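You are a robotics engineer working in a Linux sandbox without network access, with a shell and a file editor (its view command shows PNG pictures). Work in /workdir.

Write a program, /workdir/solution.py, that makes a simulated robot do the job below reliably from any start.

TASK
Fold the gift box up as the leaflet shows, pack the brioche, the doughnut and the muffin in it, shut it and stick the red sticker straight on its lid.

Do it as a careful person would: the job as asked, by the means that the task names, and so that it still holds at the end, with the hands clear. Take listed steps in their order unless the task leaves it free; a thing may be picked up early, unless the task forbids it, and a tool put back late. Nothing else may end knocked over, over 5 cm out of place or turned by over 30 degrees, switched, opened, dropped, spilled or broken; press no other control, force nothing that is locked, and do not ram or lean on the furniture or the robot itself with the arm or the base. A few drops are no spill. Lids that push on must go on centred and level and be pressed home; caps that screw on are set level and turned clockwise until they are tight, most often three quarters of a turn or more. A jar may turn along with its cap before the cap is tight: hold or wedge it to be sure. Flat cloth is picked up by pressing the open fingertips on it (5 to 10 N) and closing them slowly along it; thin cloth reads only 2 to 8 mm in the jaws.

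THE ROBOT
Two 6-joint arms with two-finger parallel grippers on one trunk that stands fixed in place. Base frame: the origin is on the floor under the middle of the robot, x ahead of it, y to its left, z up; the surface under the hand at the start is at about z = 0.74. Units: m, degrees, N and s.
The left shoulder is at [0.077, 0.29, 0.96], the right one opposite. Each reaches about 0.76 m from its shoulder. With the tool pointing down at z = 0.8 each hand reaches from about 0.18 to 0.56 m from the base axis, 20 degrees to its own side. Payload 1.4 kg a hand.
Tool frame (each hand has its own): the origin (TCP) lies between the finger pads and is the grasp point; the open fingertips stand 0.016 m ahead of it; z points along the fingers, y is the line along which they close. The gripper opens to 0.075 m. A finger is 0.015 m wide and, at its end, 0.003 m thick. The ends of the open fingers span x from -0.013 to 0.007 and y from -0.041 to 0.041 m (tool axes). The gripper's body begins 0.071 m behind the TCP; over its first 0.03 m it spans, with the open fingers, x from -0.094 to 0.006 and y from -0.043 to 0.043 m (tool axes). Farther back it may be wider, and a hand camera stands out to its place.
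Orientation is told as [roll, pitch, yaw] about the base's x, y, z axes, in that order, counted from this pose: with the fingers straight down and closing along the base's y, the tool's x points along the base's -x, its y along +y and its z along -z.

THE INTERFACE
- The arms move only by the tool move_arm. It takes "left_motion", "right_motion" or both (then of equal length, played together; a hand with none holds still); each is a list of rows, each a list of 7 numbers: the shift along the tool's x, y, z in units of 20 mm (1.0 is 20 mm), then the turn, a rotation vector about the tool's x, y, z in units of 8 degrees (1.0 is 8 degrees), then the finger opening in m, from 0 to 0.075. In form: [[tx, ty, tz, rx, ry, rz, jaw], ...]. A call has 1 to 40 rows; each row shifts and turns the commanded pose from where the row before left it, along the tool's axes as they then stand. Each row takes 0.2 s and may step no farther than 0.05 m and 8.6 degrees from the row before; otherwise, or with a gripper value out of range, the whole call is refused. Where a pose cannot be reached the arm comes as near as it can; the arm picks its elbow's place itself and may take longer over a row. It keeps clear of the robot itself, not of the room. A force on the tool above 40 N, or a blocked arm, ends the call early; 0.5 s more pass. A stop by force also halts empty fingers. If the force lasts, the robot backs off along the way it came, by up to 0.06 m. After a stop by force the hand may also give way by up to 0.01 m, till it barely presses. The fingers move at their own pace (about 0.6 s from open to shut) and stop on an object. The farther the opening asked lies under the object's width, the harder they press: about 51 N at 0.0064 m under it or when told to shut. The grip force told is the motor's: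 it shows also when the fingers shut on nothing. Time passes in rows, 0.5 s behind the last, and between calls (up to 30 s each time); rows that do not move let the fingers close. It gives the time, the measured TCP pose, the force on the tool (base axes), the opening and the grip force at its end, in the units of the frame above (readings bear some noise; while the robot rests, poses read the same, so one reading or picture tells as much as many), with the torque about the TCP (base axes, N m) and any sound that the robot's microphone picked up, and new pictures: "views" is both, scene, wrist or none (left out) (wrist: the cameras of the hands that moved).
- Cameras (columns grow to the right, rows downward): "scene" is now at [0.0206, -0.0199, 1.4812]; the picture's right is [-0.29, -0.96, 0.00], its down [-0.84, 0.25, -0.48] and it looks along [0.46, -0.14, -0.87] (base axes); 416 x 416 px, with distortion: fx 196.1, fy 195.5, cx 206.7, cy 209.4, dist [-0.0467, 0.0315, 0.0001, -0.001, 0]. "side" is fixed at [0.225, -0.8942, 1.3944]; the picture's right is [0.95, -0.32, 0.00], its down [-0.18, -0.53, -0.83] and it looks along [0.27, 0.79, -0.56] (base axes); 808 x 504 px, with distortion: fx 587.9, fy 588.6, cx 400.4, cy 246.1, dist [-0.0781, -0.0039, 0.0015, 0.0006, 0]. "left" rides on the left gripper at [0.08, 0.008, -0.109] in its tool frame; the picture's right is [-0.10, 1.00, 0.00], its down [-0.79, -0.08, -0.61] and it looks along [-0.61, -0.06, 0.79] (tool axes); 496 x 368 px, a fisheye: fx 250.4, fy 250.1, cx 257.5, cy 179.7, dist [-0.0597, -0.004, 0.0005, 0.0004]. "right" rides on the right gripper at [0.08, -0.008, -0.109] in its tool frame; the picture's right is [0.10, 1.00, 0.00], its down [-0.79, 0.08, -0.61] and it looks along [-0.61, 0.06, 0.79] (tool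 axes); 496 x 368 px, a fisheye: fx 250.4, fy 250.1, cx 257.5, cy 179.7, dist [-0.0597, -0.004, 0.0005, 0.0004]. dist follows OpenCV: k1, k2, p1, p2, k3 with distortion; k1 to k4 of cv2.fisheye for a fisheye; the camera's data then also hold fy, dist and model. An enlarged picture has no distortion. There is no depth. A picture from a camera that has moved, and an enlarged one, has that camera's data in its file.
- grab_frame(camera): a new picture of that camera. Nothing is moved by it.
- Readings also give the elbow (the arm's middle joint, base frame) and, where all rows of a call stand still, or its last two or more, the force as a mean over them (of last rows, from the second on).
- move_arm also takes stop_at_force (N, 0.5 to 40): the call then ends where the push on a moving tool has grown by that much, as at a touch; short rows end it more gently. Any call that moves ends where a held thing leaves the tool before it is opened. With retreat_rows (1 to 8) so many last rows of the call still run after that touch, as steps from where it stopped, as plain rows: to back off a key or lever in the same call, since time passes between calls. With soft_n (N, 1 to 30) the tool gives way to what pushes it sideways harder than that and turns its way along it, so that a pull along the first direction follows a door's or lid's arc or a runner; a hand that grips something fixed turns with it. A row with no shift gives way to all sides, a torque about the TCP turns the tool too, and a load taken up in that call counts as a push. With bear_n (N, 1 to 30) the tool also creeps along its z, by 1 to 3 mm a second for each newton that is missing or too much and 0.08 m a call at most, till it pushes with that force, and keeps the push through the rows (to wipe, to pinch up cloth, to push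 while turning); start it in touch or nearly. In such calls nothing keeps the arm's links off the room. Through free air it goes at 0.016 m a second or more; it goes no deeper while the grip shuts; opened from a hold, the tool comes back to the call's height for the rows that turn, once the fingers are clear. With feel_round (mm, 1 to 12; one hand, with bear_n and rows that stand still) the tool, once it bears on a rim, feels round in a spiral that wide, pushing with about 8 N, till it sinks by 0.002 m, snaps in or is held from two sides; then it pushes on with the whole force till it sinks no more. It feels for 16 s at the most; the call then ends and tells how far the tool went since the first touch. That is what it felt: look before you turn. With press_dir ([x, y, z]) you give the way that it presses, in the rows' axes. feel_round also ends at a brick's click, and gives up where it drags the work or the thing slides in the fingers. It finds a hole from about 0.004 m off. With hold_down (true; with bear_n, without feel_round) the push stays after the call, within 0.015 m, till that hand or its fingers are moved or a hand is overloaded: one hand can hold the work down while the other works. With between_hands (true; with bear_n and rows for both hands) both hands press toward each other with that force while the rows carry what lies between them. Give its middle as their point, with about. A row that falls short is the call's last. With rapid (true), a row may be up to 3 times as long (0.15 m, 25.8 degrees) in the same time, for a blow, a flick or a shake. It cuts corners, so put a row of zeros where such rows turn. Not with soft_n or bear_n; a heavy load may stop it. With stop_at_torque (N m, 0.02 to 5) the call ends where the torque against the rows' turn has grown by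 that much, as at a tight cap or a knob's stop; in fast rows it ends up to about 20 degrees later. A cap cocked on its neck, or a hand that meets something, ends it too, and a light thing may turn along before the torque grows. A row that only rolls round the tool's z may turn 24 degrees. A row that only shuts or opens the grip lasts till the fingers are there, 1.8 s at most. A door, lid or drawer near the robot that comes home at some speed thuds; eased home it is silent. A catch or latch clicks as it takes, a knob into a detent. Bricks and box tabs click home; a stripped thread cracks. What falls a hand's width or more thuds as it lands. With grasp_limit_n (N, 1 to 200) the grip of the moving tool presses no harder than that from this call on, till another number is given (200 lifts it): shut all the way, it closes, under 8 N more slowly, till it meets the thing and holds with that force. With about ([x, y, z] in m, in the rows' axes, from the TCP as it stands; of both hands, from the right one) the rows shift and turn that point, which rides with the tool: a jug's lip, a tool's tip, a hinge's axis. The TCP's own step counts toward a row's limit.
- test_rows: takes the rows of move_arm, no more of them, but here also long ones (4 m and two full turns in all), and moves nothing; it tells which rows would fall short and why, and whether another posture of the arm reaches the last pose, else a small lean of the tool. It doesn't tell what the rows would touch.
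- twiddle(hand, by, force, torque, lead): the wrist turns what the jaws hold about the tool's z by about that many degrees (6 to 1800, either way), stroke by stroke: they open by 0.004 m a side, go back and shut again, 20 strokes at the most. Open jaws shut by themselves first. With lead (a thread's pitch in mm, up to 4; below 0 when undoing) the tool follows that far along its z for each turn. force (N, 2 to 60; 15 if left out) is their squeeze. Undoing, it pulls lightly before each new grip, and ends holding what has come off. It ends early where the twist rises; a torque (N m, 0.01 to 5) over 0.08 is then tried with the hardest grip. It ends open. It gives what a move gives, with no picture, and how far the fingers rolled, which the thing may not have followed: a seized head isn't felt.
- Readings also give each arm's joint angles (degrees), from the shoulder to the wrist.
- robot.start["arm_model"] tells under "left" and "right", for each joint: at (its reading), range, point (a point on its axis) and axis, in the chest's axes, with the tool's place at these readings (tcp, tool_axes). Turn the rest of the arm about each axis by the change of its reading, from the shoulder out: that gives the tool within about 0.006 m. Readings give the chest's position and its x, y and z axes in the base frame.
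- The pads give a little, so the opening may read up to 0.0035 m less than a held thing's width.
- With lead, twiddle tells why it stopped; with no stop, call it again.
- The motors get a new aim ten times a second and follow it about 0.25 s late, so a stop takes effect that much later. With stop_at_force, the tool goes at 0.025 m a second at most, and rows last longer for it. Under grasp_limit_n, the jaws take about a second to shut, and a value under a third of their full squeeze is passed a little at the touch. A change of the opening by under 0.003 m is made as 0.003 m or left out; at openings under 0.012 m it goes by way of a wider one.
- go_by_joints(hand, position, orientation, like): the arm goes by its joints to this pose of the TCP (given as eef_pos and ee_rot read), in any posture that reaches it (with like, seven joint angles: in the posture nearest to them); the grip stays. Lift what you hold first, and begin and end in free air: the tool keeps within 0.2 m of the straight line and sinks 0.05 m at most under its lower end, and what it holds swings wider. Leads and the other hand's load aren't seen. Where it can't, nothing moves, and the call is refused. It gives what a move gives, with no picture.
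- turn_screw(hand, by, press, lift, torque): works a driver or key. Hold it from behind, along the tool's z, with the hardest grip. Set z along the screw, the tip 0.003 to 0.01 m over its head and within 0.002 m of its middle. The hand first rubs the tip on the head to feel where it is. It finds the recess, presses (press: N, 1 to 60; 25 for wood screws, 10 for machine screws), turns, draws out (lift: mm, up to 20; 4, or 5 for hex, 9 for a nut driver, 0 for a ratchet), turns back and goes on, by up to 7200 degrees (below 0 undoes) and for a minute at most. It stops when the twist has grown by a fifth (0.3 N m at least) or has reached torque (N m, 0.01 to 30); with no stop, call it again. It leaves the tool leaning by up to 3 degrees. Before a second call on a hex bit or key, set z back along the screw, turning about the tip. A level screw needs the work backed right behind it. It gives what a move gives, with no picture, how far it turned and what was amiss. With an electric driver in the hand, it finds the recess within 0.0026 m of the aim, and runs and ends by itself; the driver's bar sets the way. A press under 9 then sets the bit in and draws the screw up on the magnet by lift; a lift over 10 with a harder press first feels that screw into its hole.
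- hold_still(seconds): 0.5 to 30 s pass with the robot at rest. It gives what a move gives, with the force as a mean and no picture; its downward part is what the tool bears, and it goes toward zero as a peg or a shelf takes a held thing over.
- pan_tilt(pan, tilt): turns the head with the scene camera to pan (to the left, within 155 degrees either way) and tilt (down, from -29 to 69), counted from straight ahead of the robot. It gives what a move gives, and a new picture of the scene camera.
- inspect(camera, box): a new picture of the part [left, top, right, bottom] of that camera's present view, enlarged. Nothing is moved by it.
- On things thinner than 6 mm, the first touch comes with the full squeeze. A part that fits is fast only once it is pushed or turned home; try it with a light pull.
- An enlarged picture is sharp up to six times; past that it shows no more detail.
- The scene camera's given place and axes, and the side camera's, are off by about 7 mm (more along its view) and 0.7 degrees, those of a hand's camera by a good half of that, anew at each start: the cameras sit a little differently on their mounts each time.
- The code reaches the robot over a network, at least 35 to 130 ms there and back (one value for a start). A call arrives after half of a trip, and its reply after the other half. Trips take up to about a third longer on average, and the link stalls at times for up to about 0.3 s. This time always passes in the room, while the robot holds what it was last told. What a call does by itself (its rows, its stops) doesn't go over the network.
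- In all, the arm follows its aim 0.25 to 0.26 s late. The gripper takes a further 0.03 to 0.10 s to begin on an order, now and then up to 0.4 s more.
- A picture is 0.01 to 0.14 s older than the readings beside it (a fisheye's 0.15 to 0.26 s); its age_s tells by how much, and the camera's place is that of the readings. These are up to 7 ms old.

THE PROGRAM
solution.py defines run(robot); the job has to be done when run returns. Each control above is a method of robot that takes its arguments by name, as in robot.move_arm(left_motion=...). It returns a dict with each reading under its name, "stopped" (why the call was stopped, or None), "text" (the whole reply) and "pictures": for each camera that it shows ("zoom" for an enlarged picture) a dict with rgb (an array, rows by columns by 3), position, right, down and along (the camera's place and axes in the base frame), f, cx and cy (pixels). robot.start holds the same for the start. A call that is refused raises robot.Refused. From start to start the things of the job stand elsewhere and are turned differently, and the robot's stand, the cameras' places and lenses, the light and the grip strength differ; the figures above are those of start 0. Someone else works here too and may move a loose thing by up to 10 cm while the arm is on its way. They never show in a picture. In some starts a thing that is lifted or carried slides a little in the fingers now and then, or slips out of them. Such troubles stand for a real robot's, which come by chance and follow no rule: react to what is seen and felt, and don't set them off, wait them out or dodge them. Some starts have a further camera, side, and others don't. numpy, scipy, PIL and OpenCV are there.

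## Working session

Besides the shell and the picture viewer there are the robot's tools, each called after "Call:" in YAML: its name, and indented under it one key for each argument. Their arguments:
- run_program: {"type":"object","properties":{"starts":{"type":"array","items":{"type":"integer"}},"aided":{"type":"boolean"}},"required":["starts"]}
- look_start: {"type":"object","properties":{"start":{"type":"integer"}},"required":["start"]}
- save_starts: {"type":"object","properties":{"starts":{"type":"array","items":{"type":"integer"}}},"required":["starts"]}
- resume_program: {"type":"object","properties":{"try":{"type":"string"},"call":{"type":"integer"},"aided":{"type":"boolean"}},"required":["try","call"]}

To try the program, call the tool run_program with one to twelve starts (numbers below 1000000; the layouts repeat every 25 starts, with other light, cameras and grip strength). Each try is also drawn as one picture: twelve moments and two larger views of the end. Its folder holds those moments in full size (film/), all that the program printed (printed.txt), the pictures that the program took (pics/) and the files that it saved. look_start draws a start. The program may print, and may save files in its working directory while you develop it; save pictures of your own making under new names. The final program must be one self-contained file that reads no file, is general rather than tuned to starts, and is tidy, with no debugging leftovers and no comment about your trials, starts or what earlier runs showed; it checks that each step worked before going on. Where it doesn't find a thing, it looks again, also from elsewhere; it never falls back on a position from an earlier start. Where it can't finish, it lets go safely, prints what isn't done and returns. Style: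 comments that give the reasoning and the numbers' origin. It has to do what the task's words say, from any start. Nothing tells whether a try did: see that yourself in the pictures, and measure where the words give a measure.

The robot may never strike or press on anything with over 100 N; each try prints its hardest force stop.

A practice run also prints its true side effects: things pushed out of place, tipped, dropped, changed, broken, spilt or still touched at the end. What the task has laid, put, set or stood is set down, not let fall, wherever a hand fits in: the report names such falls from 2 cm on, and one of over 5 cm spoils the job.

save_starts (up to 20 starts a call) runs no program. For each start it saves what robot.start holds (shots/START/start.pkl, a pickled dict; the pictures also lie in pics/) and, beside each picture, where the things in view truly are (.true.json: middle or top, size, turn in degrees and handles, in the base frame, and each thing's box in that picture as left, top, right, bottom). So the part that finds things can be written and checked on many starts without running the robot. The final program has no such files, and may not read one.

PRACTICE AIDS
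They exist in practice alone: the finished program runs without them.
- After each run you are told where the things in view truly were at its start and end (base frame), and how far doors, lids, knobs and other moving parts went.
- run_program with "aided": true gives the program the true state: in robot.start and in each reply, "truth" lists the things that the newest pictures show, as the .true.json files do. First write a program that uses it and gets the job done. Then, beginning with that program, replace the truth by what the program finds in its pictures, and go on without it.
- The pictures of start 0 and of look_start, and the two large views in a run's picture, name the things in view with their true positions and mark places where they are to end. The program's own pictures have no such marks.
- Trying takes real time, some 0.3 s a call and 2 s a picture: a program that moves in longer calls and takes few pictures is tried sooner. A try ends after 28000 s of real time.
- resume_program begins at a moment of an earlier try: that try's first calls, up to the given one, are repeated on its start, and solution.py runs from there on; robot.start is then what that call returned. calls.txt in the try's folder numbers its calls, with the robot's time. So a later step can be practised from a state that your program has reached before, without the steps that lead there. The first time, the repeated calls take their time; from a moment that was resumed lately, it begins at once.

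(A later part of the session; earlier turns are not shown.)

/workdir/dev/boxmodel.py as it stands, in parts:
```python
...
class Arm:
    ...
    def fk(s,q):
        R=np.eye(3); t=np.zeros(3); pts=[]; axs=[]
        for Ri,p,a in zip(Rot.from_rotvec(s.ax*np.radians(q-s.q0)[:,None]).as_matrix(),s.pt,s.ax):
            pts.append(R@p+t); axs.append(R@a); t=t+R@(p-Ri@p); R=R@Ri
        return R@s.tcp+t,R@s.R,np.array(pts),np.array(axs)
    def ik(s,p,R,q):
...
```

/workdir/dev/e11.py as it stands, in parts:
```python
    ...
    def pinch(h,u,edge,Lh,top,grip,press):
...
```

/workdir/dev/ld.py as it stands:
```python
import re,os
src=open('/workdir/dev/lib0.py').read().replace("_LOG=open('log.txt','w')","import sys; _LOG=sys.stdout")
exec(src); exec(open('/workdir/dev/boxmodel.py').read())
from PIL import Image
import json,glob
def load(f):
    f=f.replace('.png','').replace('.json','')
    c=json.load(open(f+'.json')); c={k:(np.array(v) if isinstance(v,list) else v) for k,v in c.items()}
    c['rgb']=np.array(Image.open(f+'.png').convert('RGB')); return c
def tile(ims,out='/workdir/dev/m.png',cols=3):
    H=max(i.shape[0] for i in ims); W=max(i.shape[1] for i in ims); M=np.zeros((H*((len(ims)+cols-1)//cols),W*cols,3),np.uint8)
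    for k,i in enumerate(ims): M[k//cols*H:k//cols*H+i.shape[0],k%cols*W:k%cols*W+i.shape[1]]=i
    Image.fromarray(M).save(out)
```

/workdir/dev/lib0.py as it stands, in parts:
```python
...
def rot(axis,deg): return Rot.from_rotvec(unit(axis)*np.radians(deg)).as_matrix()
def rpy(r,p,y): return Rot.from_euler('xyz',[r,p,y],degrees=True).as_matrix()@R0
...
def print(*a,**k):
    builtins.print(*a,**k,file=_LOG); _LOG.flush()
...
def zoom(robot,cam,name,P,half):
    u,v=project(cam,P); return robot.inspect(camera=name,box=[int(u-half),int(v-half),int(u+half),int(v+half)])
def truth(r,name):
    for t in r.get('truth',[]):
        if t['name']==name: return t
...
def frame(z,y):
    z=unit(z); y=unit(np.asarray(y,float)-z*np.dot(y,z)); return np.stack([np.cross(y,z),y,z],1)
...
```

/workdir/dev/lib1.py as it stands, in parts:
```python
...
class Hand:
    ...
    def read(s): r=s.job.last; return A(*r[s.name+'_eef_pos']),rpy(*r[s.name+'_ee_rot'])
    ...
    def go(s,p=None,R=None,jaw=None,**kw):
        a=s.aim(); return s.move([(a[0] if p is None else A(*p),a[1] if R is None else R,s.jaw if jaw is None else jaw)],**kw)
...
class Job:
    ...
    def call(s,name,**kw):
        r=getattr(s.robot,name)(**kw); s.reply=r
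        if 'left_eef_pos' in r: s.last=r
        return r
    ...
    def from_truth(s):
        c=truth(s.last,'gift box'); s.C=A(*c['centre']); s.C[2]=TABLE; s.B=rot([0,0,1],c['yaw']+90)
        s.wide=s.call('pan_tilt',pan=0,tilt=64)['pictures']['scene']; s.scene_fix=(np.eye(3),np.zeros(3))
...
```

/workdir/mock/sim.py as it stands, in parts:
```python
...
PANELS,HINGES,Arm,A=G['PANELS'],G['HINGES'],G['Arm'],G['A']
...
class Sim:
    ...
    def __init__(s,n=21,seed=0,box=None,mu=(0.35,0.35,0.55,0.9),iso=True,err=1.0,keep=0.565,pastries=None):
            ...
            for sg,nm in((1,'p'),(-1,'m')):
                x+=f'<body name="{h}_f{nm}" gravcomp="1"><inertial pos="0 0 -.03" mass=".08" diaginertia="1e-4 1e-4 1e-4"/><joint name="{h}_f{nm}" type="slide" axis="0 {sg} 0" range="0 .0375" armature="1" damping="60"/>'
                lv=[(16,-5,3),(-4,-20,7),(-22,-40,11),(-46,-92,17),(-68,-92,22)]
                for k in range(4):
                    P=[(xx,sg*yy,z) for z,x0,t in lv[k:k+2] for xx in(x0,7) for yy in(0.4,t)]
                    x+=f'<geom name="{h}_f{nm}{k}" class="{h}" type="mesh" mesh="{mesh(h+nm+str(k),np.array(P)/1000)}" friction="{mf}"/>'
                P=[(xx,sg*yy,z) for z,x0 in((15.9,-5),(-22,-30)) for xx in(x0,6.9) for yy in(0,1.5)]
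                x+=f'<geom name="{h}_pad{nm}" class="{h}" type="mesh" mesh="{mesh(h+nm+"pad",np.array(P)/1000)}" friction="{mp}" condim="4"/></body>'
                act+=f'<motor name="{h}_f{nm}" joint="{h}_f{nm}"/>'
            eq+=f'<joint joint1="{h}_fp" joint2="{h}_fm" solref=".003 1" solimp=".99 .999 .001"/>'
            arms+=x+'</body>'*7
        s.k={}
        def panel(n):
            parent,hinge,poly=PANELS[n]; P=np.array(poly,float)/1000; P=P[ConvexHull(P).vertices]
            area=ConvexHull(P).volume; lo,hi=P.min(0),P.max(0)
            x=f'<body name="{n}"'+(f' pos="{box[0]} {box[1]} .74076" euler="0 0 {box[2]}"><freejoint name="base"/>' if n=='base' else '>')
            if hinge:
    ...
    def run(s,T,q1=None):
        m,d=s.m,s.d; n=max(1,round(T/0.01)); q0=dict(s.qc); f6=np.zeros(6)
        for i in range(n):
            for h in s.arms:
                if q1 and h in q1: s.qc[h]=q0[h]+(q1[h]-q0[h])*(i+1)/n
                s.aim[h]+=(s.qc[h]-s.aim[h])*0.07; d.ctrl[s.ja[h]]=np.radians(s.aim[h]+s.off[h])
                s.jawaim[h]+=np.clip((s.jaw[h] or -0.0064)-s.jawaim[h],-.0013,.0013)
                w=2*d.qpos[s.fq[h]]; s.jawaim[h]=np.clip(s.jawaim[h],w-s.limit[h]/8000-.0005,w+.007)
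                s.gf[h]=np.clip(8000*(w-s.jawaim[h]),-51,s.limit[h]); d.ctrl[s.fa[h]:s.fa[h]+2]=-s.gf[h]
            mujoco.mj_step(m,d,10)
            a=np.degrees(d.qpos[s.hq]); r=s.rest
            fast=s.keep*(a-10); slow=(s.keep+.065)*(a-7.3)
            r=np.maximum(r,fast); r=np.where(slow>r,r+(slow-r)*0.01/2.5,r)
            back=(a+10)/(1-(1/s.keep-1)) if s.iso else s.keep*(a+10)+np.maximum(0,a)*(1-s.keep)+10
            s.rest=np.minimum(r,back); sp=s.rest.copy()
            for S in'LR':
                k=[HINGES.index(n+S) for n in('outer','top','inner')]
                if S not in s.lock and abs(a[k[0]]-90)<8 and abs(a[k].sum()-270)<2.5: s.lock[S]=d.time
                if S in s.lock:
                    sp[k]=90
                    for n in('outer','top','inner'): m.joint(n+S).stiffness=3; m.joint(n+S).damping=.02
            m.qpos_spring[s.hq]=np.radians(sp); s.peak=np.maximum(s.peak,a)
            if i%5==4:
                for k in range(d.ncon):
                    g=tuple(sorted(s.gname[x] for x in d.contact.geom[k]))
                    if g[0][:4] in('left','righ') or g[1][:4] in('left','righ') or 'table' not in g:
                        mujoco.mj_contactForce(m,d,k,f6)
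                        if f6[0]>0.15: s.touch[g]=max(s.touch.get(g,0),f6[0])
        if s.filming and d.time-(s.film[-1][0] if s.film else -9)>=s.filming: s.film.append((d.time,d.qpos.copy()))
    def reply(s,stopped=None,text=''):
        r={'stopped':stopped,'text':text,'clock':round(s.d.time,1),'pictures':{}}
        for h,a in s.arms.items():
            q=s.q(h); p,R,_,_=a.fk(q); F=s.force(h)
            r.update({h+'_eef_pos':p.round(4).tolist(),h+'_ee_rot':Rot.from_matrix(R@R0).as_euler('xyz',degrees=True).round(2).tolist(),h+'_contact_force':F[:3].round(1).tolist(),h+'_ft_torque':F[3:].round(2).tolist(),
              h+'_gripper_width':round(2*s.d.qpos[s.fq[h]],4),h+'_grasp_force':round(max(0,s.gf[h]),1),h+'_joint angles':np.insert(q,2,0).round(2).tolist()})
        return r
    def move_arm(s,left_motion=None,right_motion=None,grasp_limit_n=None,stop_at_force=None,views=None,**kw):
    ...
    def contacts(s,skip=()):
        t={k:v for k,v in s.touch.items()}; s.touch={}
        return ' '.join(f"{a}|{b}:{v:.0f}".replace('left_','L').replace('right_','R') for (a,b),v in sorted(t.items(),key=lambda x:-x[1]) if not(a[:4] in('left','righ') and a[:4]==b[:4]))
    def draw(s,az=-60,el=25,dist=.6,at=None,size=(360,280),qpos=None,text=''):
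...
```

View /workdir/dev/m.png

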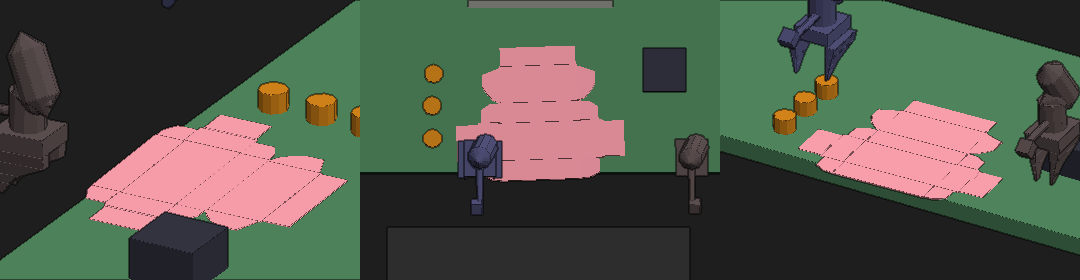

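```bash
cd /workdir; python3 - <<'EOF'
s=open('mock/sim.py').read()
s=s.replace("""act+=f'<motor name="{h}_f{nm}" joint="{h}_f{nm}"/>'""","""act+=f'<position name="{h}_f{nm}" joint="{h}_f{nm}" kp="16000" forcerange="-51 51"/>'""")
s=s.replace("s.gf[h]=np.clip(8000*(w-s.jawaim[h]),-51,s.limit[h]); d.ctrl[s.fa[h]:s.fa[h]+2]=-s.gf[h]","s.gf[h]=-d.actuator_force[s.fa[h]]; d.ctrl[s.fa[h]:s.fa[h]+2]=s.jawaim[h]/2; m.actuator_forcerange[s.fa[h]:s.fa[h]+2,0]=-s.limit[h]")
s=s.replace("w-s.limit[h]/8000-.0005,w+.007)","w-.007,w+.007)").replace("round(2*s.d.qpos[s.fq[h]],4)","round(float(2*s.d.qpos[s.fq[h]]),4)").replace("round(max(0,s.gf[h]),1)","round(float(max(0,s.gf[h])),1)")
open('mock/sim.py','w').write(s)
EOF
python3 - <<'EOF'
import pickle,numpy as np
exec(open('/workdir/dev/ld.py').read())
for n in (2,21,7):
  st=pickle.load(open(f'/workdir/shots/{n}/start.pkl','rb'))
  for h in('left','right'):
    a=Arm(st['arm_model'][h],A(*st['chest position']))
    p,R,pts,axs=a.fk(A(0,0,90,90,90,0)); 
    if n==2: print(h,p,R.round(3),pts,axs.round(3),a.lim,sep='\n')
    else: print(p,pts[[0,3]].ravel())
EOF
```

```text
left
[0.281  0.3    1.0437]
[[-1.  0. -0.]
 [ 0.  1. -0.]
 [ 0. -0. -1.]]
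[[0.06   0.3001 0.9191]
 [0.08   0.3001 0.96  ]
 [0.08   0.3001 1.224 ]
 [0.325  0.3    1.284 ]
 [0.3645 0.3001 1.2099]
 [0.325  0.3001 1.1747]]
[[ 0.  0. -1.]
 [ 0.  1.  0.]
 [ 0.  1. -0.]
 [ 0.  1. -0.]
 [ 1. -0. -0.]
 [ 0.  0.  1.]]
[[-148.  173.]
 [ -88.  118.]
 [   2.  175.]
 [ -88.   88.]
 [   2.  178.]
 [-118.  118.]]
right
[ 0.281  -0.3     1.0437]
[[-1.  0. -0.]
 [ 0.  1. -0.]
 [ 0. -0. -1.]]
[[ 0.06   -0.2999  0.9191]
 [ 0.0799 -0.2999  0.96  ]
 [ 0.08   -0.2999  1.224 ]
 [ 0.325  -0.2999  1.284 ]
 [ 0.3645 -0.2999  1.21  ]
 [ 0.3249 -0.2999  1.1747]]
[[ 0.  0.  1.]
 [ 0.  1.  0.]
 [ 0.  1.  0.]
 [ 0.  1.  0.]
 [-1.  0.  0.]
 [-0. -0. -1.]]
[[-148.  173.]
 [ -88.  118.]
 [   2.  175.]
 [ -88.   88.]
 [   2.  178.]
 [-118.  118.]]
[0.2809 0.3    1.0436] [0.0599 0.3001 0.919  0.3249 0.3    1.2839]
[ 0.2809 -0.2999  1.0436] [ 0.0599 -0.2999  0.919   0.3248 -0.2999  1.2839]
[0.2809 0.3    1.0437] [0.0599 0.3    0.9191 0.3249 0.3    1.284 ]
[ 0.2808 -0.3     1.0438] [ 0.0599 -0.3     0.9191  0.3249 -0.3     1.284 ]
```

```bash
cd /workdir; cat > dev/ik.py <<'EOF'
def joints(side,p,R):
    """Joint angles (degrees, nan where too far) of the left (+1) or right (-1) arm for TCP poses."""
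    x,z=R[...,0],R[...,2]; P=p-0.044*x-0.1663*z-A(0.06,0.3*side,0.96)
    az=np.arctan2(P[...,1],P[...,0]); c,s=np.cos(az),np.sin(az)
    zr,zn=z[...,0]*c+z[...,1]*s,z[...,1]*c-z[...,0]*s
    down=np.arctan2(-z[...,2],zr)
    r=np.hypot(P[...,0],P[...,1])-0.02-0.074*np.cos(down); h=P[...,2]+0.074*np.sin(down); d=np.hypot(r,h)
    with np.errstate(invalid='ignore'):
        q2=np.pi/2-np.arctan2(h,r)-np.arccos((0.264**2+d*d-0.2522**2)/(2*0.264*d))
        q3=np.pi-np.arccos((0.264**2+0.2522**2-d*d)/(2*0.264*0.2522))+np.radians(13.76)
    ax=np.stack([np.sin(down)*c,np.sin(down)*s,np.cos(down)],-1)
    q6=np.arctan2(np.sum(ax*R[...,1],-1),-np.sum(ax*x,-1))
    return np.degrees(np.stack([-side*az,q2,q3,down-q2-q3+np.pi/2,np.pi/2+side*np.arcsin(zn),q6*side],-1))
LIM=np.array([[-148,173],[-88,118],[2,175],[-88,88],[2,178],[-118,118.]])
def margin(side,p,R):
    q=joints(side,p,R); return np.nan_to_num(np.minimum(q-LIM[:,0],LIM[:,1]-q).min(-1),nan=-99)
EOF
python3 - <<'EOF'
import pickle,numpy as np
exec(open('/workdir/dev/ld.py').read()); exec(open('/workdir/dev/ik.py').read())
st=pickle.load(open(f'/workdir/shots/2/start.pkl','rb'))
for h,sd in(('left',1),('right',-1)):
    a=Arm(st['arm_model'][h],A(*st['chest position']))
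    for q in (A(20,30,80,50,60,40),A(-30,60,40,-20,130,-70)):
        p,R,_,_=a.fk(q); print(q,joints(sd,p,R).round(1))
# B1 end pose: base at b, hand direction b; closing along u
def b1(sd,th,hx,hy,b,cam,lean=None,v=0):
    B=rot([0,0,1],th); H=A(hx,hy,0.74); r=0.139
    p=H+B@A(-r*np.cos(np.radians(b)),v,r*np.sin(np.radians(b)))
    l=np.radians(b-90 if lean is None else lean); z=-A(np.sin(l),0,np.cos(l)); y=cam*A(np.cos(l),0,-np.sin(l))
    return margin(sd,p,B@frame(z,y))
for th in(0,20,40,65,90):
  for cam in(1,-1):
    print('right hand theta',th,'cam',cam)
    for hy in(-0.2,-0.1,0,0.1):
        print('  y',hy,[ (hx,int(min(b1(-1,th,hx,hy,b,cam) for b in range(80,151,10)))) for hx in(0.28,0.32,0.36,0.40,0.44,0.48)])
EOF
```

```text
[20. 30. 80. 50. 60. 40.] [ 20.  30.  80.  50.  60. -40.]
[-30.  60.  40. -20. 130. -70.] [-30.   60.1  39.8 -19.9 130.   70. ]
[20. 30. 80. 50. 60. 40.] [ 20.  30.  80.  50.  60. -40.]
[-30.  60.  40. -20. 130. -70.] [-30.  60.  40. -20. 130.  70.]
right hand theta 0 cam 1
  y -0.2 [(0.28, -99), (0.32, -99), (0.36, -99), (0.4, -99), (0.44, -99), (0.48, -99)]
  y -0.1 [(0.28, -99), (0.32, -99), (0.36, -99), (0.4, -99), (0.44, -99), (0.48, -99)]
  y 0 [(0.28, -99), (0.32, -99), (0.36, -99), (0.4, -99), (0.44, -99), (0.48, -99)]
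  y 0.1 [(0.28, -99), (0.32, -99), (0.36, -99), (0.4, -99), (0.44, -99), (0.48, -99)]
right hand theta 0 cam -1
  y -0.2 [(0.28, -99), (0.32, -99), (0.36, -99), (0.4, -99), (0.44, -99), (0.48, -99)]
  y -0.1 [(0.28, -99), (0.32, -99), (0.36, -99), (0.4, -99), (0.44, -99), (0.48, -99)]
  y 0 [(0.28, -99), (0.32, -99), (0.36, -99), (0.4, -99), (0.44, -99), (0.48, -99)]
  y 0.1 [(0.28, -99), (0.32, -99), (0.36, -99), (0.4, -99), (0.44, -99), (0.48, -99)]
right hand theta 20 cam 1
  y -0.2 [(0.28, -99), (0.32, -99), (0.36, -99), (0.4, -99), (0.44, -99), (0.48, -99)]
  y -0.1 [(0.28, -99), (0.32, -99), (0.36, -99), (0.4, -99), (0.44, -99), (0.48, -99)]
  y 0 [(0.28, -99), (0.32, -99), (0.36, -99), (0.4, -99), (0.44, -99), (0.48, -99)]
  y 0.1 [(0.28, -99), (0.32, -99), (0.36, -99), (0.4, -99), (0.44, -99), (0.48, -99)]
right hand theta 20 cam -1
  y -0.2 [(0.28, -99), (0.32, -99), (0.36, -99), (0.4, -99), (0.44, -99), (0.48, -99)]
  y -0.1 [(0.28, -99), (0.32, -99), (0.36, -99), (0.4, -99), (0.44, -99), (0.48, -99)]
  y 0 [(0.28, -99), (0.32, -99), (0.36, -99), (0.4, -99), (0.44, -99), (0.48, -99)]
  y 0.1 [(0.28, -99), (0.32, -99), (0.36, -99), (0.4, -99), (0.44, -99), (0.48, -99)]
right hand theta 40 cam 1
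  y -0.2 [(0.28, -99), (0.32, -99), (0.36, -99), (0.4, -99), (0.44, -99), (0.48, -99)]
  y -0.1 [(0.28, -99), (0.32, -99), (0.36, -99), (0.4, -99), (0.44, -99), (0.48, -99)]
  y 0 [(0.28, -99), (0.32, -99), (0.36, -99), (0.4, -99), (0.44, -99), (0.48, -99)]
  y 0.1 [(0.28, -99), (0.32, -99), (0.36, -99), (0.4, -99), (0.44, -99), (0.48, -99)]
right hand theta 40 cam -1
  y -0.2 [(0.28, -99), (0.32, -99), (0.36, -99), (0.4, -99), (0.44, -99), (0.48, -99)]
  y -0.1 [(0.28, -99), (0.32, -99), (0.36, -99), (0.4, -99), (0.44, -99), (0.48, -99)]
  y 0 [(0.28, -99), (0.32, -99), (0.36, -99), (0.4, -99), (0.44, -99), (0.48, -99)]
  y 0.1 [(0.28, -99), (0.32, -99), (0.36, -99), (0.4, -99), (0.44, -99), (0.48, -99)]
right hand theta 65 cam 1
  y -0.2 [(0.28, -99), (0.32, -99), (0.36, -99), (0.4, -99), (0.44, -99), (0.48, -99)]
  y -0.1 [(0.28, -99), (0.32, -99), (0.36, -99), (0.4, -99), (0.44, -99), (0.48, -99)]
  y 0 [(0.28, -99), (0.32, -99), (0.36, -99), (0.4, -99), (0.44, -99), (0.48, -99)]
  y 0.1 [(0.28, -99), (0.32, -99), (0.36, -99), (0.4, -99), (0.44, -99), (0.48, -99)]
right hand theta 65 cam -1
  y -0.2 [(0.28, -32), (0.32, -99), (0.36, -99), (0.4, -99), (0.44, -99), (0.48, -99)]
  y -0.1 [(0.28, -99), (0.32, -99), (0.36, -99), (0.4, -99), (0.44, -99), (0.48, -99)]
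  y 0 [(0.28, -99), (0.32, -99), (0.36, -99), (0.4, -99), (0.44, -99), (0.48, -99)]
  y 0.1 [(0.28, -99), (0.32, -99), (0.36, -99), (0.4, -99), (0.44, -99), (0.48, -99)]
right hand theta 90 cam 1
  y -0.2 [(0.28, -21), (0.32, -33), (0.36, -99), (0.4, -99), (0.44, -99), (0.48, -99)]
  y -0.1 [(0.28, -99), (0.32, -99), (0.36, -99), (0.4, -99), (0.44, -99), (0.48, -99)]
  y 0 [(0.28, -99), (0.32, -99), (0.36, -99), (0.4, -99), (0.44, -99), (0.48, -99)]
  y 0.1 [(0.28, -99), (0.32, -99), (0.36, -99), (0.4, -99), (0.44, -99), (0.48, -99)]
right hand theta 90 cam -1
  y -0.2 [(0.28, -46), (0.32, -49), (0.36, -51), (0.4, -52), (0.44, -99), (0.48, -99)]
  y -0.1 [(0.28, -99), (0.32, -99), (0.36, -99), (0.4, -99), (0.44, -99), (0.48, -99)]
  y 0 [(0.28, -99), (0.32, -99), (0.36, -99), (0.4, -99), (0.44, -99), (0.48, -99)]
  y 0.1 [(0.28, -99), (0.32, -99), (0.36, -99), (0.4, -99), (0.44, -99), (0.48, -99)]
```

```bash
cd /workdir; sed -i 's/,q6\*side\]/,-q6*side]/' dev/ik.py; python3 - <<'EOF'
import pickle,numpy as np
exec(open('/workdir/dev/ld.py').read()); exec(open('/workdir/dev/ik.py').read())
def pose(th,hx,hy,u,w,lean,cam,v=0):
    B=rot([0,0,1],th); p=A(hx,hy,0.74)+B@A(u,v,w)/1000
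    l=np.radians(lean); return p,B@frame(-A(np.sin(l),0,np.cos(l)),cam*A(np.cos(l),0,-np.sin(l)))
xs=(0.26,0.30,0.34,0.38,0.42,0.46)
print('right hand; cells: B1 margin/start(lean -25)/pinch(lean 25); x',xs)
for th in(-30,-50,-70,-90,-110):
    cam=-1
    print('theta',th)
    for hy in(-0.2,-0.1,0,0.1):
        o=[]
        for hx in xs:
            a=min(margin(-1,*pose(th,hx,hy,-139*np.cos(np.radians(b)),139*np.sin(np.radians(b)),b-90,cam)) for b in range(80,151,10))
            b=margin(-1,*pose(th,hx,hy,-115,30,-25,cam)); c=margin(-1,*pose(th,hx,hy,-120,30,25,cam))
            o.append('%3d/%3d/%3d'%(a,b,c))
        print('  y %.1f'%hy,' | '.join(o))
EOF
```

```text
right hand; cells: B1 margin/start(lean -25)/pinch(lean 25); x (0.26, 0.3, 0.34, 0.38, 0.42, 0.46)
theta -30
  y -0.2 -23/ 34/ 35 | -99/ 36/ 43 | -99/ 39/ 49 | -99/ 44/ 42 | -99/ 50/ 36 | -99/ 57/ 29
  y -0.1 -23/ 48/ 52 | -99/ 50/ 53 | -99/ 52/ 46 | -99/ 52/ 40 | -99/ 52/ 33 | -99/ 51/ 24
  y 0.0 -99/ 32/ 51 | -99/ 33/ 45 | -99/ 33/ 38 | -99/ 33/ 31 | -99/ 31/ 22 | -99/ 28/  3
  y 0.1 -99/-99/ 36 | -99/-99/ 28 | -99/-99/ 16 | -99/-99/-99 | -99/-99/-99 | -99/-99/-99
theta -50
  y -0.2  -8/ 49/ 37 | -19/ 51/ 46 | -99/ 52/ 55 | -99/ 51/ 48 | -99/ 49/ 42 | -99/ 47/ 34
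  y -0.1   0/ 35/ 54 |  -9/ 35/ 60 | -99/ 35/ 53 | -99/ 33/ 46 | -99/ 31/ 39 | -99/ 27/ 30
  y 0.0  10/ 13/ 58 |  -1/ 11/ 52 | -99/  7/ 46 | -99/-99/ 38 | -99/-99/ 27 | -99/-99/-99
  y 0.1 -99/-99/ 43 | -99/-99/ 35 | -99/-99/ 19 | -99/-99/-99 | -99/-99/-99 | -99/-99/-99
theta -70
  y -0.2   6/ 40/ 39 |   0/ 39/ 48 |  -7/ 37/ 58 | -19/ 34/ 55 | -99/ 30/ 48 | -99/ 25/ 41
  y -0.1  23/ 23/ 55 |  17/ 21/ 63 |   9/ 17/ 61 |   0/ 12/ 54 | -19/  2/ 46 | -99/-99/ 37
  y 0.0  16/-99/ 65 |  13/-99/ 60 |   8/-99/ 53 |  -1/-99/ 45 | -99/-99/ 34 | -99/-99/-99
  y 0.1 -99/-99/ 50 | -99/-99/ 42 | -99/-99/ 21 | -99/-99/-99 | -99/-99/-99 | -99/-99/-99
theta -90
  y -0.2  22/ 31/ 39 |  20/ 28/ 48 |  17/ 23/ 59 |  13/ 18/ 63 |   7/  9/ 56 |   0/-99/ 48
  y -0.1  25/ 13/ 54 |  22/  7/ 62 |  19/ -1/ 68 |  14/-99/ 61 |   7/-99/ 53 | -99/-99/ 44
  y 0.0  14/-99/ 60 |  10/-99/ 64 |   3/-99/ 60 | -99/-99/ 52 | -99/-99/ 42 | -99/-99/-99
  y 0.1 -99/-99/ 54 | -99/-99/ 50 | -99/-99/ 30 | -99/-99/-99 | -99/-99/-99 | -99/-99/-99
theta -110
  y -0.2  28/ 24/ 38 |  27/ 19/ 48 |  24/ 12/ 58 |  20/  1/ 68 |  14/-99/ 63 |   5/-99/ 55
  y -0.1  13/  6/ 52 |  20/ -3/ 57 |  16/-99/ 60 |  11/-99/ 63 |   2/-99/ 60 | -99/-99/ 51
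  y 0.0   0/-99/ 44 |   9/-99/ 48 |   2/-99/ 51 | -99/-99/ 54 | -99/-99/ 49 | -99/-99/-99
  y 0.1 -99/-99/ 37 | -99/-99/ 41 | -99/-99/ 41 | -99/-99/-99 | -99/-99/-99 | -99/-99/-99
```

```bash
cd /workdir
cat > dev/e17.py <<'EOF'
def run(robot):
    j=Job(robot); j.from_truth(); L,R=j.L,j.R; log=[]
    s=truth(robot.start,'red sticker') or truth(j.reply,'red sticker')
    def rec(h):
        r=j.call('hold_still',seconds=0.5)
        log.append((h.name,h.cp.copy(),h.cR.copy(),{k:v for k,v in r.items() if k.startswith(h.name)}))
    c=j.C
    for R_ in(rpy(0,0,0),rpy(0,0,80),rpy(0,-25,0)):
        p=A(c[0],c[1]+0.03,0.80); L.go(p,R_,0.075); rec(L)
        for d in(A(0,0,-.05),A(0,0,-.06),A(0,0,-.075),A(.015,0,-.075),A(0,.02,-.075),A(-.015,0,-.075),A(0,0,-.06),A(0,0,0)):
            L.go(p+d,step=0.01); rec(L)
    L.go(A(0.3,0.25,0.95),rpy(0,0,0))
    pickle.dump(log,open('rec.pkl','wb'))
    S=A(*s['centre']); yaw=s['yaw']+90
    R.go(S+A(0,0,0.12),rpy(0,0,yaw)); j.call('grab_frame',camera='right')
    B=rot([0,0,1],yaw)
    R.go(S+B@A(-0.07,0.0,0.05),B@rpy(0,-20,0)); j.call('grab_frame',camera='right')
    if 'side' in robot.start['pictures']: zoom(robot,robot.start['pictures']['side'],'side',S,60)
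    zoom(robot,j.wide,'scene',S,30)
    print(j.last['clock'])
EOF
cat dev/lib0.py dev/boxmodel.py dev/lib1.py dev/e17.py > solution.py
```

```text
(no output)
```

Call:
run_program:
  starts: [21,6,0]
  aided: true

```text
start 21: the program ran to its end; ended at 72 s after 62 calls; force stops 0; side effects: none; picture: runs/025_start21/film.png
truly, at the start (base frame, m): gift box middle [0.389, -0.005, 0.741], turned -88.0 degrees; brioche middle [0.395, 0.295, 0.757]; gift box inside top [0.393, -0.005, 0.742], turned -88.0 degrees; doughnut middle [0.486, 0.296, 0.758]; muffin middle [0.575, 0.292, 0.758]; red sticker middle [0.529, -0.349, 0.815], turned -90.0 degrees; gift box left front ear middle [0.306, 0.129, 0.741], turned to -0.0 degrees (shut 90.0, open 0.0); gift box left wall top middle [0.383, 0.169, 0.741], turned to 0.0 degrees (shut 90.0, open 0.0); gift box left inner wall middle [0.383, 0.199, 0.741], turned to 0.0 degrees (shut 90.0, open 0.0); gift box left outer wall middle [0.384, 0.139, 0.741], turned to 0.0 degrees (shut 90.0, open 0.0); gift box left back ear middle [0.463, 0.133, 0.741], turned to 0.0 degrees (shut 90.0, open 0.0); gift box front wall middle [0.309, -0.007, 0.741], turned to -0.0 degrees (shut 90.0, open 0.0); cocoa bun packet middle [0.455, -0.64, 0.819], turned -90.0 degrees; gift box right inner wall middle [0.394, -0.209, 0.741], turned to 0.0 degrees (shut 90.0, open 0.0); green label clip middle [0.36, -0.695, 0.777], turned -90.0 degrees; gift box back wall middle [0.469, -0.003, 0.741], turned to -0.0 degrees (shut 90.0, open 0.0)
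truly, at the end (base frame, m): gift box middle [0.399, -0.013, 0.741], turned -89.0 degrees; brioche middle [0.395, 0.295, 0.757]; gift box inside top [0.403, -0.013, 0.742], turned -89.0 degrees; doughnut middle [0.486, 0.296, 0.758]; muffin middle [0.575, 0.292, 0.758]; red sticker middle [0.529, -0.349, 0.815], turned -90.0 degrees; label feeder middle [0.577, -0.35, 0.777], turned -90.0 degrees; gift box right inner wall middle [0.404, -0.217, 0.741], turned to -0.0 degrees (shut 90.0, open 0.0); gift box right wall top middle [0.403, -0.187, 0.741], turned to -0.0 degrees (shut 90.0, open 0.0); gift box right outer wall middle [0.403, -0.157, 0.741], turned to 0.0 degrees (shut 90.0, open 0.0); gift box left inner wall middle [0.394, 0.191, 0.741], turned to -0.0 degrees (shut 90.0, open 0.0); gift box right back ear middle [0.481, -0.147, 0.741], turned to 0.0 degrees (shut 90.0, open 0.0); gift box left wall top middle [0.395, 0.161, 0.741], turned to -0.0 degrees (shut 90.0, open 0.0); gift box left front ear middle [0.317, 0.121, 0.741], turned to 0.0 degrees (shut 90.0, open 0.0); gift box left outer wall middle [0.396, 0.131, 0.741], turned to 0.0 degrees (shut 90.0, open 0.0); gift box right front ear middle [0.324, -0.151, 0.741], turned to 0.0 degrees (shut 90.0, open 0.0)
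truly, parts that move: gift box left front ear turns from 90 (shut) to 0 (open) degrees: -0 at the start, -0 to -0 on the way, 0 at the end; gift box left wall top turns from 90 (shut) to 0 (open) degrees: 0 at the start, 0 to 0 on the way, -0 at the end; gift box left inner wall turns from 90 (shut) to 0 (open) degrees: 0 at the start, 0 to 0 on the way, -0 at the end; gift box left outer wall turns from 90 (shut) to 0 (open) degrees: 0 at the start, 0 to 0 on the way, 0 at the end; gift box left back ear turns from 90 (shut) to 0 (open) degrees: 0 at the start, 0 to 0 on the way, 0 at the end; gift box front wall turns from 90 (shut) to 0 (open) degrees: -0 at the start, -0 to -0 on the way, 0 at the end; gift box right inner wall turns from 90 (shut) to 0 (open) degrees: 0 at the start, 0 to 0 on the way, -0 at the end; gift box back wall turns from 90 (shut) to 0 (open) degrees: -0 at the start, -0 to -0 on the way, -0 at the end

start 6: the program ran to its end; ended at 77 s after 62 calls; force stops 0; side effects: none; picture: runs/025_start6/film.png
truly, at the start (base frame, m): gift box middle [0.443, -0.08, 0.741], turned -80.0 degrees; brioche middle [0.345, 0.195, 0.757]; gift box inside top [0.447, -0.08, 0.742], turned -80.0 degrees; doughnut middle [0.436, 0.196, 0.758]; muffin middle [0.525, 0.192, 0.758]; red sticker middle [0.502, -0.349, 0.815], turned -129.0 degrees; gift box left inner wall middle [0.407, 0.121, 0.741], turned to 0.0 degrees (shut 90.0, open 0.0); gift box left front ear middle [0.342, 0.04, 0.741], turned to -0.0 degrees (shut 90.0, open 0.0); gift box left wall top middle [0.412, 0.091, 0.741], turned to 0.0 degrees (shut 90.0, open 0.0); gift box left outer wall middle [0.418, 0.062, 0.741], turned to 0.0 degrees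 (shut 90.0, open 0.0); gift box left back ear middle [0.496, 0.067, 0.741], turned to 0.0 degrees (shut 90.0, open 0.0); gift box front wall middle [0.364, -0.094, 0.741], turned to 0.0 degrees (shut 90.0, open 0.0); gift box left lid wing middle [0.578, 0.074, 0.741], turned to 0.0 degrees (shut 90.0, open 0.0); label feeder middle [0.539, -0.379, 0.777], turned -129.0 degrees; gift box right front ear middle [0.389, -0.228, 0.741], turned to -0.0 degrees (shut 90.0, open 0.0); cocoa bun packet middle [0.405, -0.74, 0.819], turned -90.0 degrees
truly, at the end (base frame, m): gift box middle [0.434, -0.091, 0.741], turned -80.0 degrees; brioche middle [0.345, 0.195, 0.757]; gift box inside top [0.438, -0.09, 0.742], turned -80.0 degrees; doughnut middle [0.436, 0.196, 0.758]; muffin middle [0.525, 0.192, 0.758]; red sticker middle [0.502, -0.349, 0.815], turned -129.0 degrees; gift box right inner wall middle [0.471, -0.292, 0.741], turned to -0.0 degrees (shut 90.0, open 0.0); gift box right wall top middle [0.465, -0.262, 0.741], turned to -0.0 degrees (shut 90.0, open 0.0); gift box right outer wall middle [0.46, -0.233, 0.741], turned to 0.0 degrees (shut 90.0, open 0.0); gift box right front ear middle [0.381, -0.239, 0.741], turned to 0.0 degrees (shut 90.0, open 0.0); label feeder middle [0.539, -0.379, 0.777], turned -129.0 degrees; gift box right back ear middle [0.535, -0.211, 0.741], turned to 0.0 degrees (shut 90.0, open 0.0); gift box right lid wing middle [0.615, -0.188, 0.741], turned to 0.0 degrees (shut 90.0, open 0.0); gift box front wall middle [0.355, -0.105, 0.741], turned to 0.0 degrees (shut 90.0, open 0.0); gift box left inner wall middle [0.397, 0.11, 0.741], turned to -0.0 degrees (shut 90.0, open 0.0); gift box back wall middle [0.513, -0.077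, 0.741], turned to 0.0 degrees (shut 90.0, open 0.0)
truly, parts that move: gift box left inner wall turns from 90 (shut) to 0 (open) degrees: 0 at the start, 0 to 0 on the way, -0 at the end; gift box left front ear turns from 90 (shut) to 0 (open) degrees: -0 at the start, -0 to -0 on the way, 0 at the end; gift box left wall top turns from 90 (shut) to 0 (open) degrees: 0 at the start, 0 to 0 on the way, -0 at the end; gift box left outer wall turns from 90 (shut) to 0 (open) degrees: 0 at the start, 0 to 0 on the way, 0 at the end; gift box left back ear turns from 90 (shut) to 0 (open) degrees: 0 at the start, 0 to 0 on the way, 0 at the end; gift box front wall turns from 90 (shut) to 0 (open) degrees: 0 at the start, 0 to 0 on the way, 0 at the end; gift box left lid wing turns from 90 (shut) to 0 (open) degrees: 0 at the start, 0 to 0 on the way, 0 at the end; gift box right front ear turns from 90 (shut) to 0 (open) degrees: -0 at the start, -0 to -0 on the way, 0 at the end

start 0: the program ran to its end; ended at 63 s after 62 calls; force stops 0; side effects: gift box is still touched; picture: runs/025_start0/film.png
truly, at the start (base frame, m): gift box middle [0.453, -0.144, 0.741], turned -75.0 degrees; brioche middle [0.395, 0.195, 0.757]; gift box inside top [0.457, -0.143, 0.742], turned -75.0 degrees; doughnut middle [0.486, 0.196, 0.758]; muffin middle [0.575, 0.192, 0.758]; red sticker middle [0.411, -0.456, 0.815], turned -96.0 degrees; gift box left inner wall middle [0.402, 0.054, 0.741], turned to 0.0 degrees (shut 90.0, open 0.0); gift box left wall top middle [0.409, 0.025, 0.741], turned to 0.0 degrees (shut 90.0, open 0.0); gift box left front ear middle [0.343, -0.032, 0.741], turned to -0.0 degrees (shut 90.0, open 0.0);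 gift box left outer wall middle [0.417, -0.004, 0.741], turned to 0.0 degrees (shut 90.0, open 0.0); gift box front wall middle [0.376, -0.164, 0.741], turned to 0.0 degrees (shut 90.0, open 0.0); gift box left back ear middle [0.495, 0.008, 0.741], turned to 0.0 degrees (shut 90.0, open 0.0); gift box right front ear middle [0.411, -0.295, 0.741], turned to -0.0 degrees (shut 90.0, open 0.0); gift box left lid wing middle [0.576, 0.021, 0.741], turned to 0.0 degrees (shut 90.0, open 0.0); gift box right outer wall middle [0.489, -0.283, 0.741], turned to 0.0 degrees (shut 90.0, open 0.0); gift box back wall middle [0.53, -0.123, 0.741], turned to -0.0 degrees (shut 90.0, open 0.0)
truly, at the end (base frame, m): gift box middle [0.446, -0.126, 0.741], turned -77.0 degrees; brioche middle [0.395, 0.195, 0.757]; gift box inside top [0.45, -0.125, 0.742], turned -77.0 degrees; doughnut middle [0.486, 0.196, 0.758]; muffin middle [0.575, 0.192, 0.758]; red sticker middle [0.411, -0.456, 0.815], turned -96.0 degrees; gift box left outer wall middle [0.412, 0.014, 0.741], turned to 0.0 degrees (shut 90.0, open 0.0); gift box left front ear middle [0.338, -0.012, 0.741], turned to 0.0 degrees (shut 90.0, open 0.0); gift box left wall top middle [0.405, 0.043, 0.741], turned to -0.0 degrees (shut 90.0, open 0.0); gift box left back ear middle [0.49, 0.024, 0.741], turned to 0.0 degrees (shut 90.0, open 0.0); gift box front wall middle [0.368, -0.145, 0.741], turned to 0.0 degrees (shut 90.0, open 0.0); gift box left inner wall middle [0.398, 0.072, 0.741], turned to -0.0 degrees (shut 90.0, open 0.0); gift box back wall middle [0.524, -0.108, 0.741], turned to 0.0 degrees (shut 90.0, open 0.0); label feeder middle [0.459, -0.461, 0.777], turned -96.0 degrees; gift box left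 lid wing middle [0.572, 0.036, 0.741], turned to 0.0 degrees (shut 90.0, open 0.0); gift box lid middle [0.601, -0.089, 0.741], turned to -0.0 degrees (shut 90.0, open 0.0)
truly, parts that move: gift box left inner wall turns from 90 (shut) to 0 (open) degrees: 0 at the start, 0 to 0 on the way, -0 at the end; gift box left wall top turns from 90 (shut) to 0 (open) degrees: 0 at the start, 0 to 0 on the way, -0 at the end; gift box left front ear turns from 90 (shut) to 0 (open) degrees: -0 at the start, -0 to -0 on the way, 0 at the end; gift box left outer wall turns from 90 (shut) to 0 (open) degrees: 0 at the start, 0 to 0 on the way, 0 at the end; gift box front wall turns from 90 (shut) to 0 (open) degrees: 0 at the start, 0 to 0 on the way, 0 at the end; gift box left back ear turns from 90 (shut) to 0 (open) degrees: 0 at the start, 0 to 0 on the way, 0 at the end; gift box right front ear turns from 90 (shut) to 0 (open) degrees: -0 at the start, -0 to -0 on the way, -0 at the end; gift box left lid wing turns from 90 (shut) to 0 (open) degrees: 0 at the start, 0 to 0 on the way, 0 at the end
```

```bash
cd /workdir; for d in $(ls -d runs/* | tail -3); do echo $d; cat $d/log.txt | cut -c1-200; ls --full-time $d/pics/*.png | cut -c40-; done
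```

```text
runs/025_start0
  !! ['left hand out of reach, approached as far as the arm can: row 8 (row 8: joint 4 at its end (1 is at the shoulder); short by 0.011 m and 0.0 degrees)']
  STOP None
  !! ['left hand out of reach, approached as far as the arm can: row 1 (row 1: joint 4 at its end (1 is at the shoulder); short by 0.007 m and 0.0 degrees)']
  STOP None
  !! ['left hand out of reach, approached as far as the arm can: row 3 (row 3: joint 4 at its end (1 is at the shoulder); short by 0.011 m and 0.0 degrees)']
  STOP None
  !! ['left hand out of reach, approached as far as the arm can: row 2 (row 2: joint 4 at its end (1 is at the shoulder); short by 0.011 m and 0.0 degrees)']
  STOP None
  !! ["left hand out of reach, approached as far as the arm can: row 1 (row 1: the arm can't take that pose from this posture; short by 0.009 m and 0.0 degrees)"]
  STOP None
  !! ["left hand out of reach, approached as far as the arm can: row 1 (row 1: the arm can't take that pose from this posture; short by 0.007 m and 0.0 degrees)"]
  STOP None
  !! ["left hand out of reach, approached as far as the arm can: row 1 (row 1: the arm can't take that pose from this posture; short by 0.006 m and 0.0 degrees)"]
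  STOP None
  !! ["left hand out of reach, approached as far as the arm can: row 1 (row 1: the arm can't take that pose from this posture; short by 0.009 m and 0.0 degrees)"]
  STOP None
  !! ["left hand out of reach, approached as far as the arm can: row 1 (row 1: the arm can't take that pose from this posture; short by 0.01 m and 0.0 degrees)"]
  STOP None
  !! ["left hand out of reach, approached as far as the arm can: row 2 (row 2: the arm can't take that pose from this posture; short by 0.005 m and 4.0 degrees)"]
  STOP None
  !! ["left hand out of reach, approached as far as the arm can: row 1 (row 1: the arm can't take that pose from this posture; short by 0.008 m and 0.0 degrees)"]
  STOP None
  !! ["left hand out of reach, approached as far as the arm can: row 1 (row 1: the arm can't take that pose from this posture; short by 0.008 m and 0.0 degrees)"]
  STOP None
  !! ["left hand out of reach, approached as far as the arm can: row 1 (row 1: the arm can't take that pose from this posture; short by 0.008 m and 0.0 degrees)"]
  STOP None
  !! ["left hand out of reach, approached as far as the arm can: row 1 (row 1: the arm can't take that pose from this posture; short by 0.008 m and 0.0 degrees)"]
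  STOP None
  !! ["left hand out of reach, approached as far as the arm can: row 2 (row 2: the arm can't take that pose from this posture; short by 0.01 m and 0.0 degrees)"]
  STOP None
  !! ["left hand out of reach, approached as far as the arm can: row 1 (row 1: the arm can't take that pose from this posture; short by 0.005 m and 0.0 degrees)"]
  STOP None
  !! ["left hand out of reach, approached as far as the arm can: row 1 (row 1: the arm can't take that pose from this posture; short by 0.007 m and 0.0 degrees)"]
  STOP None
  !! ["left hand out of reach, approached as far as the arm can: row 1 (row 1: the arm can't take that pose from this posture; short by 0.01 m and 0.0 degrees)"]
  STOP None
  !! ['left hand out of reach, approached as far as the arm can: row 3 (row 3: the arm would meet the other arm; short by 0.003 m and 2.0 degrees)']
  STOP None
  !! ["left hand out of reach, approached as far as the arm can: row 3 (row 3: the arm can't take that pose from this posture; short by 0.009 m and 0.0 degrees)"]
  STOP None
  !! ["left hand out of reach, approached as far as the arm can: row 1 (row 1: the arm can't take that pose from this posture; short by 0.009 m and 0.0 degrees)"]
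  STOP None
  !! ["left hand out of reach, approached as far as the arm can: row 1 (row 1: the arm can't take that pose from this posture; short by 0.008 m and 0.0 degrees)"]
  STOP None
  !! ["left hand out of reach, approached as far as the arm can: row 1 (row 1: the arm can't take that pose from this posture; short by 0.008 m and 0.0 degrees)"]
  STOP None
  !! ["left hand out of reach, approached as far as the arm can: row 1 (row 1: the arm can't take that pose from this posture; short by 0.008 m and 0.0 degrees)"]
  STOP None
  !! ["left hand out of reach, approached as far as the arm can: row 1 (row 1: the arm can't take that pose from this posture; short by 0.009 m and 0.0 degrees)"]
  STOP None
  !! ["left hand out of reach, approached as far as the arm can: row 1 (row 1: the arm can't take that pose from this posture; short by 0.01 m and 0.0 degrees)"]
  STOP None
  !! ["left hand out of reach, approached as far as the arm can: row 1 (row 1: the arm can't take that pose from this posture; short by 0.008 m and 0.0 degrees)"]
  STOP None
  !! ['stopped in row 8 (left hand): the arm was blocked (hand on something outside); the commanded pose is now the measured one']
  STOP stopped in row 8 (left hand): the arm was blocked (hand on something outside); the commanded pose is now the measured one
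62.6
-01 00:00:00.000000000 +0000 runs/025_start0/pics/000_left.png
-01 00:00:00.000000000 +0000 runs/025_start0/pics/000_right.png
-01 00:00:00.000000000 +0000 runs/025_start0/pics/000_scene.png
-01 00:00:00.000000000 +0000 runs/025_start0/pics/000_side.png
-01 00:00:00.000000000 +0000 runs/025_start0/pics/001_scene.png
-01 00:00:00.000000000 +0000 runs/025_start0/pics/068_right.png
-01 00:00:00.000000000 +0000 runs/025_start0/pics/070_right.png
-01 00:00:00.000000000 +0000 runs/025_start0/pics/071_zoom.png
-01 00:00:00.000000000 +0000 runs/025_start0/pics/072_zoom.png
runs/025_start21
  !! ['right hand out of reach, approached as far as the arm can: row 8 (row 8: joint 4 at its end (1 is at the shoulder); short by 0.028 m and 0.0 degrees)']
  STOP None
71.5
-01 00:00:00.000000000 +0000 runs/025_start21/pics/000_left.png
-01 00:00:00.000000000 +0000 runs/025_start21/pics/000_right.png
-01 00:00:00.000000000 +0000 runs/025_start21/pics/000_scene.png
-01 00:00:00.000000000 +0000 runs/025_start21/pics/000_side.png
-01 00:00:00.000000000 +0000 runs/025_start21/pics/001_scene.png
-01 00:00:00.000000000 +0000 runs/025_start21/pics/070_right.png
-01 00:00:00.000000000 +0000 runs/025_start21/pics/072_right.png
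-01 00:00:00.000000000 +0000 runs/025_start21/pics/073_zoom.png
-01 00:00:00.000000000 +0000 runs/025_start21/pics/074_zoom.png
runs/025_start6
  !! ['left hand out of reach, approached as far as the arm can: row 10 (row 10: joint 4 at its end (1 is at the shoulder); short by 0.004 m and 0.0 degrees)']
  STOP None
  !! ['left hand out of reach, approached as far as the arm can: row 3 (row 3: joint 6 at its end (1 is at the shoulder); short by 0.01 m and 1.0 degrees)']
  STOP None
  !! ['right hand out of reach, approached as far as the arm can: row 10 (row 10: joint 4 at its end (1 is at the shoulder); short by 0.015 m and 2.0 degrees)']
  STOP None
76.3
-01 00:00:00.000000000 +0000 runs/025_start6/pics/000_left.png
-01 00:00:00.000000000 +0000 runs/025_start6/pics/000_right.png
-01 00:00:00.000000000 +0000 runs/025_start6/pics/000_scene.png
-01 00:00:00.000000000 +0000 runs/025_start6/pics/000_side.png
-01 00:00:00.000000000 +0000 runs/025_start6/pics/001_scene.png
-01 00:00:00.000000000 +0000 runs/025_start6/pics/071_right.png
-01 00:00:00.000000000 +0000 runs/025_start6/pics/073_right.png
-01 00:00:00.000000000 +0000 runs/025_start6/pics/074_zoom.png
-01 00:00:00.000000000 +0000 runs/025_start6/pics/075_zoom.png
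```

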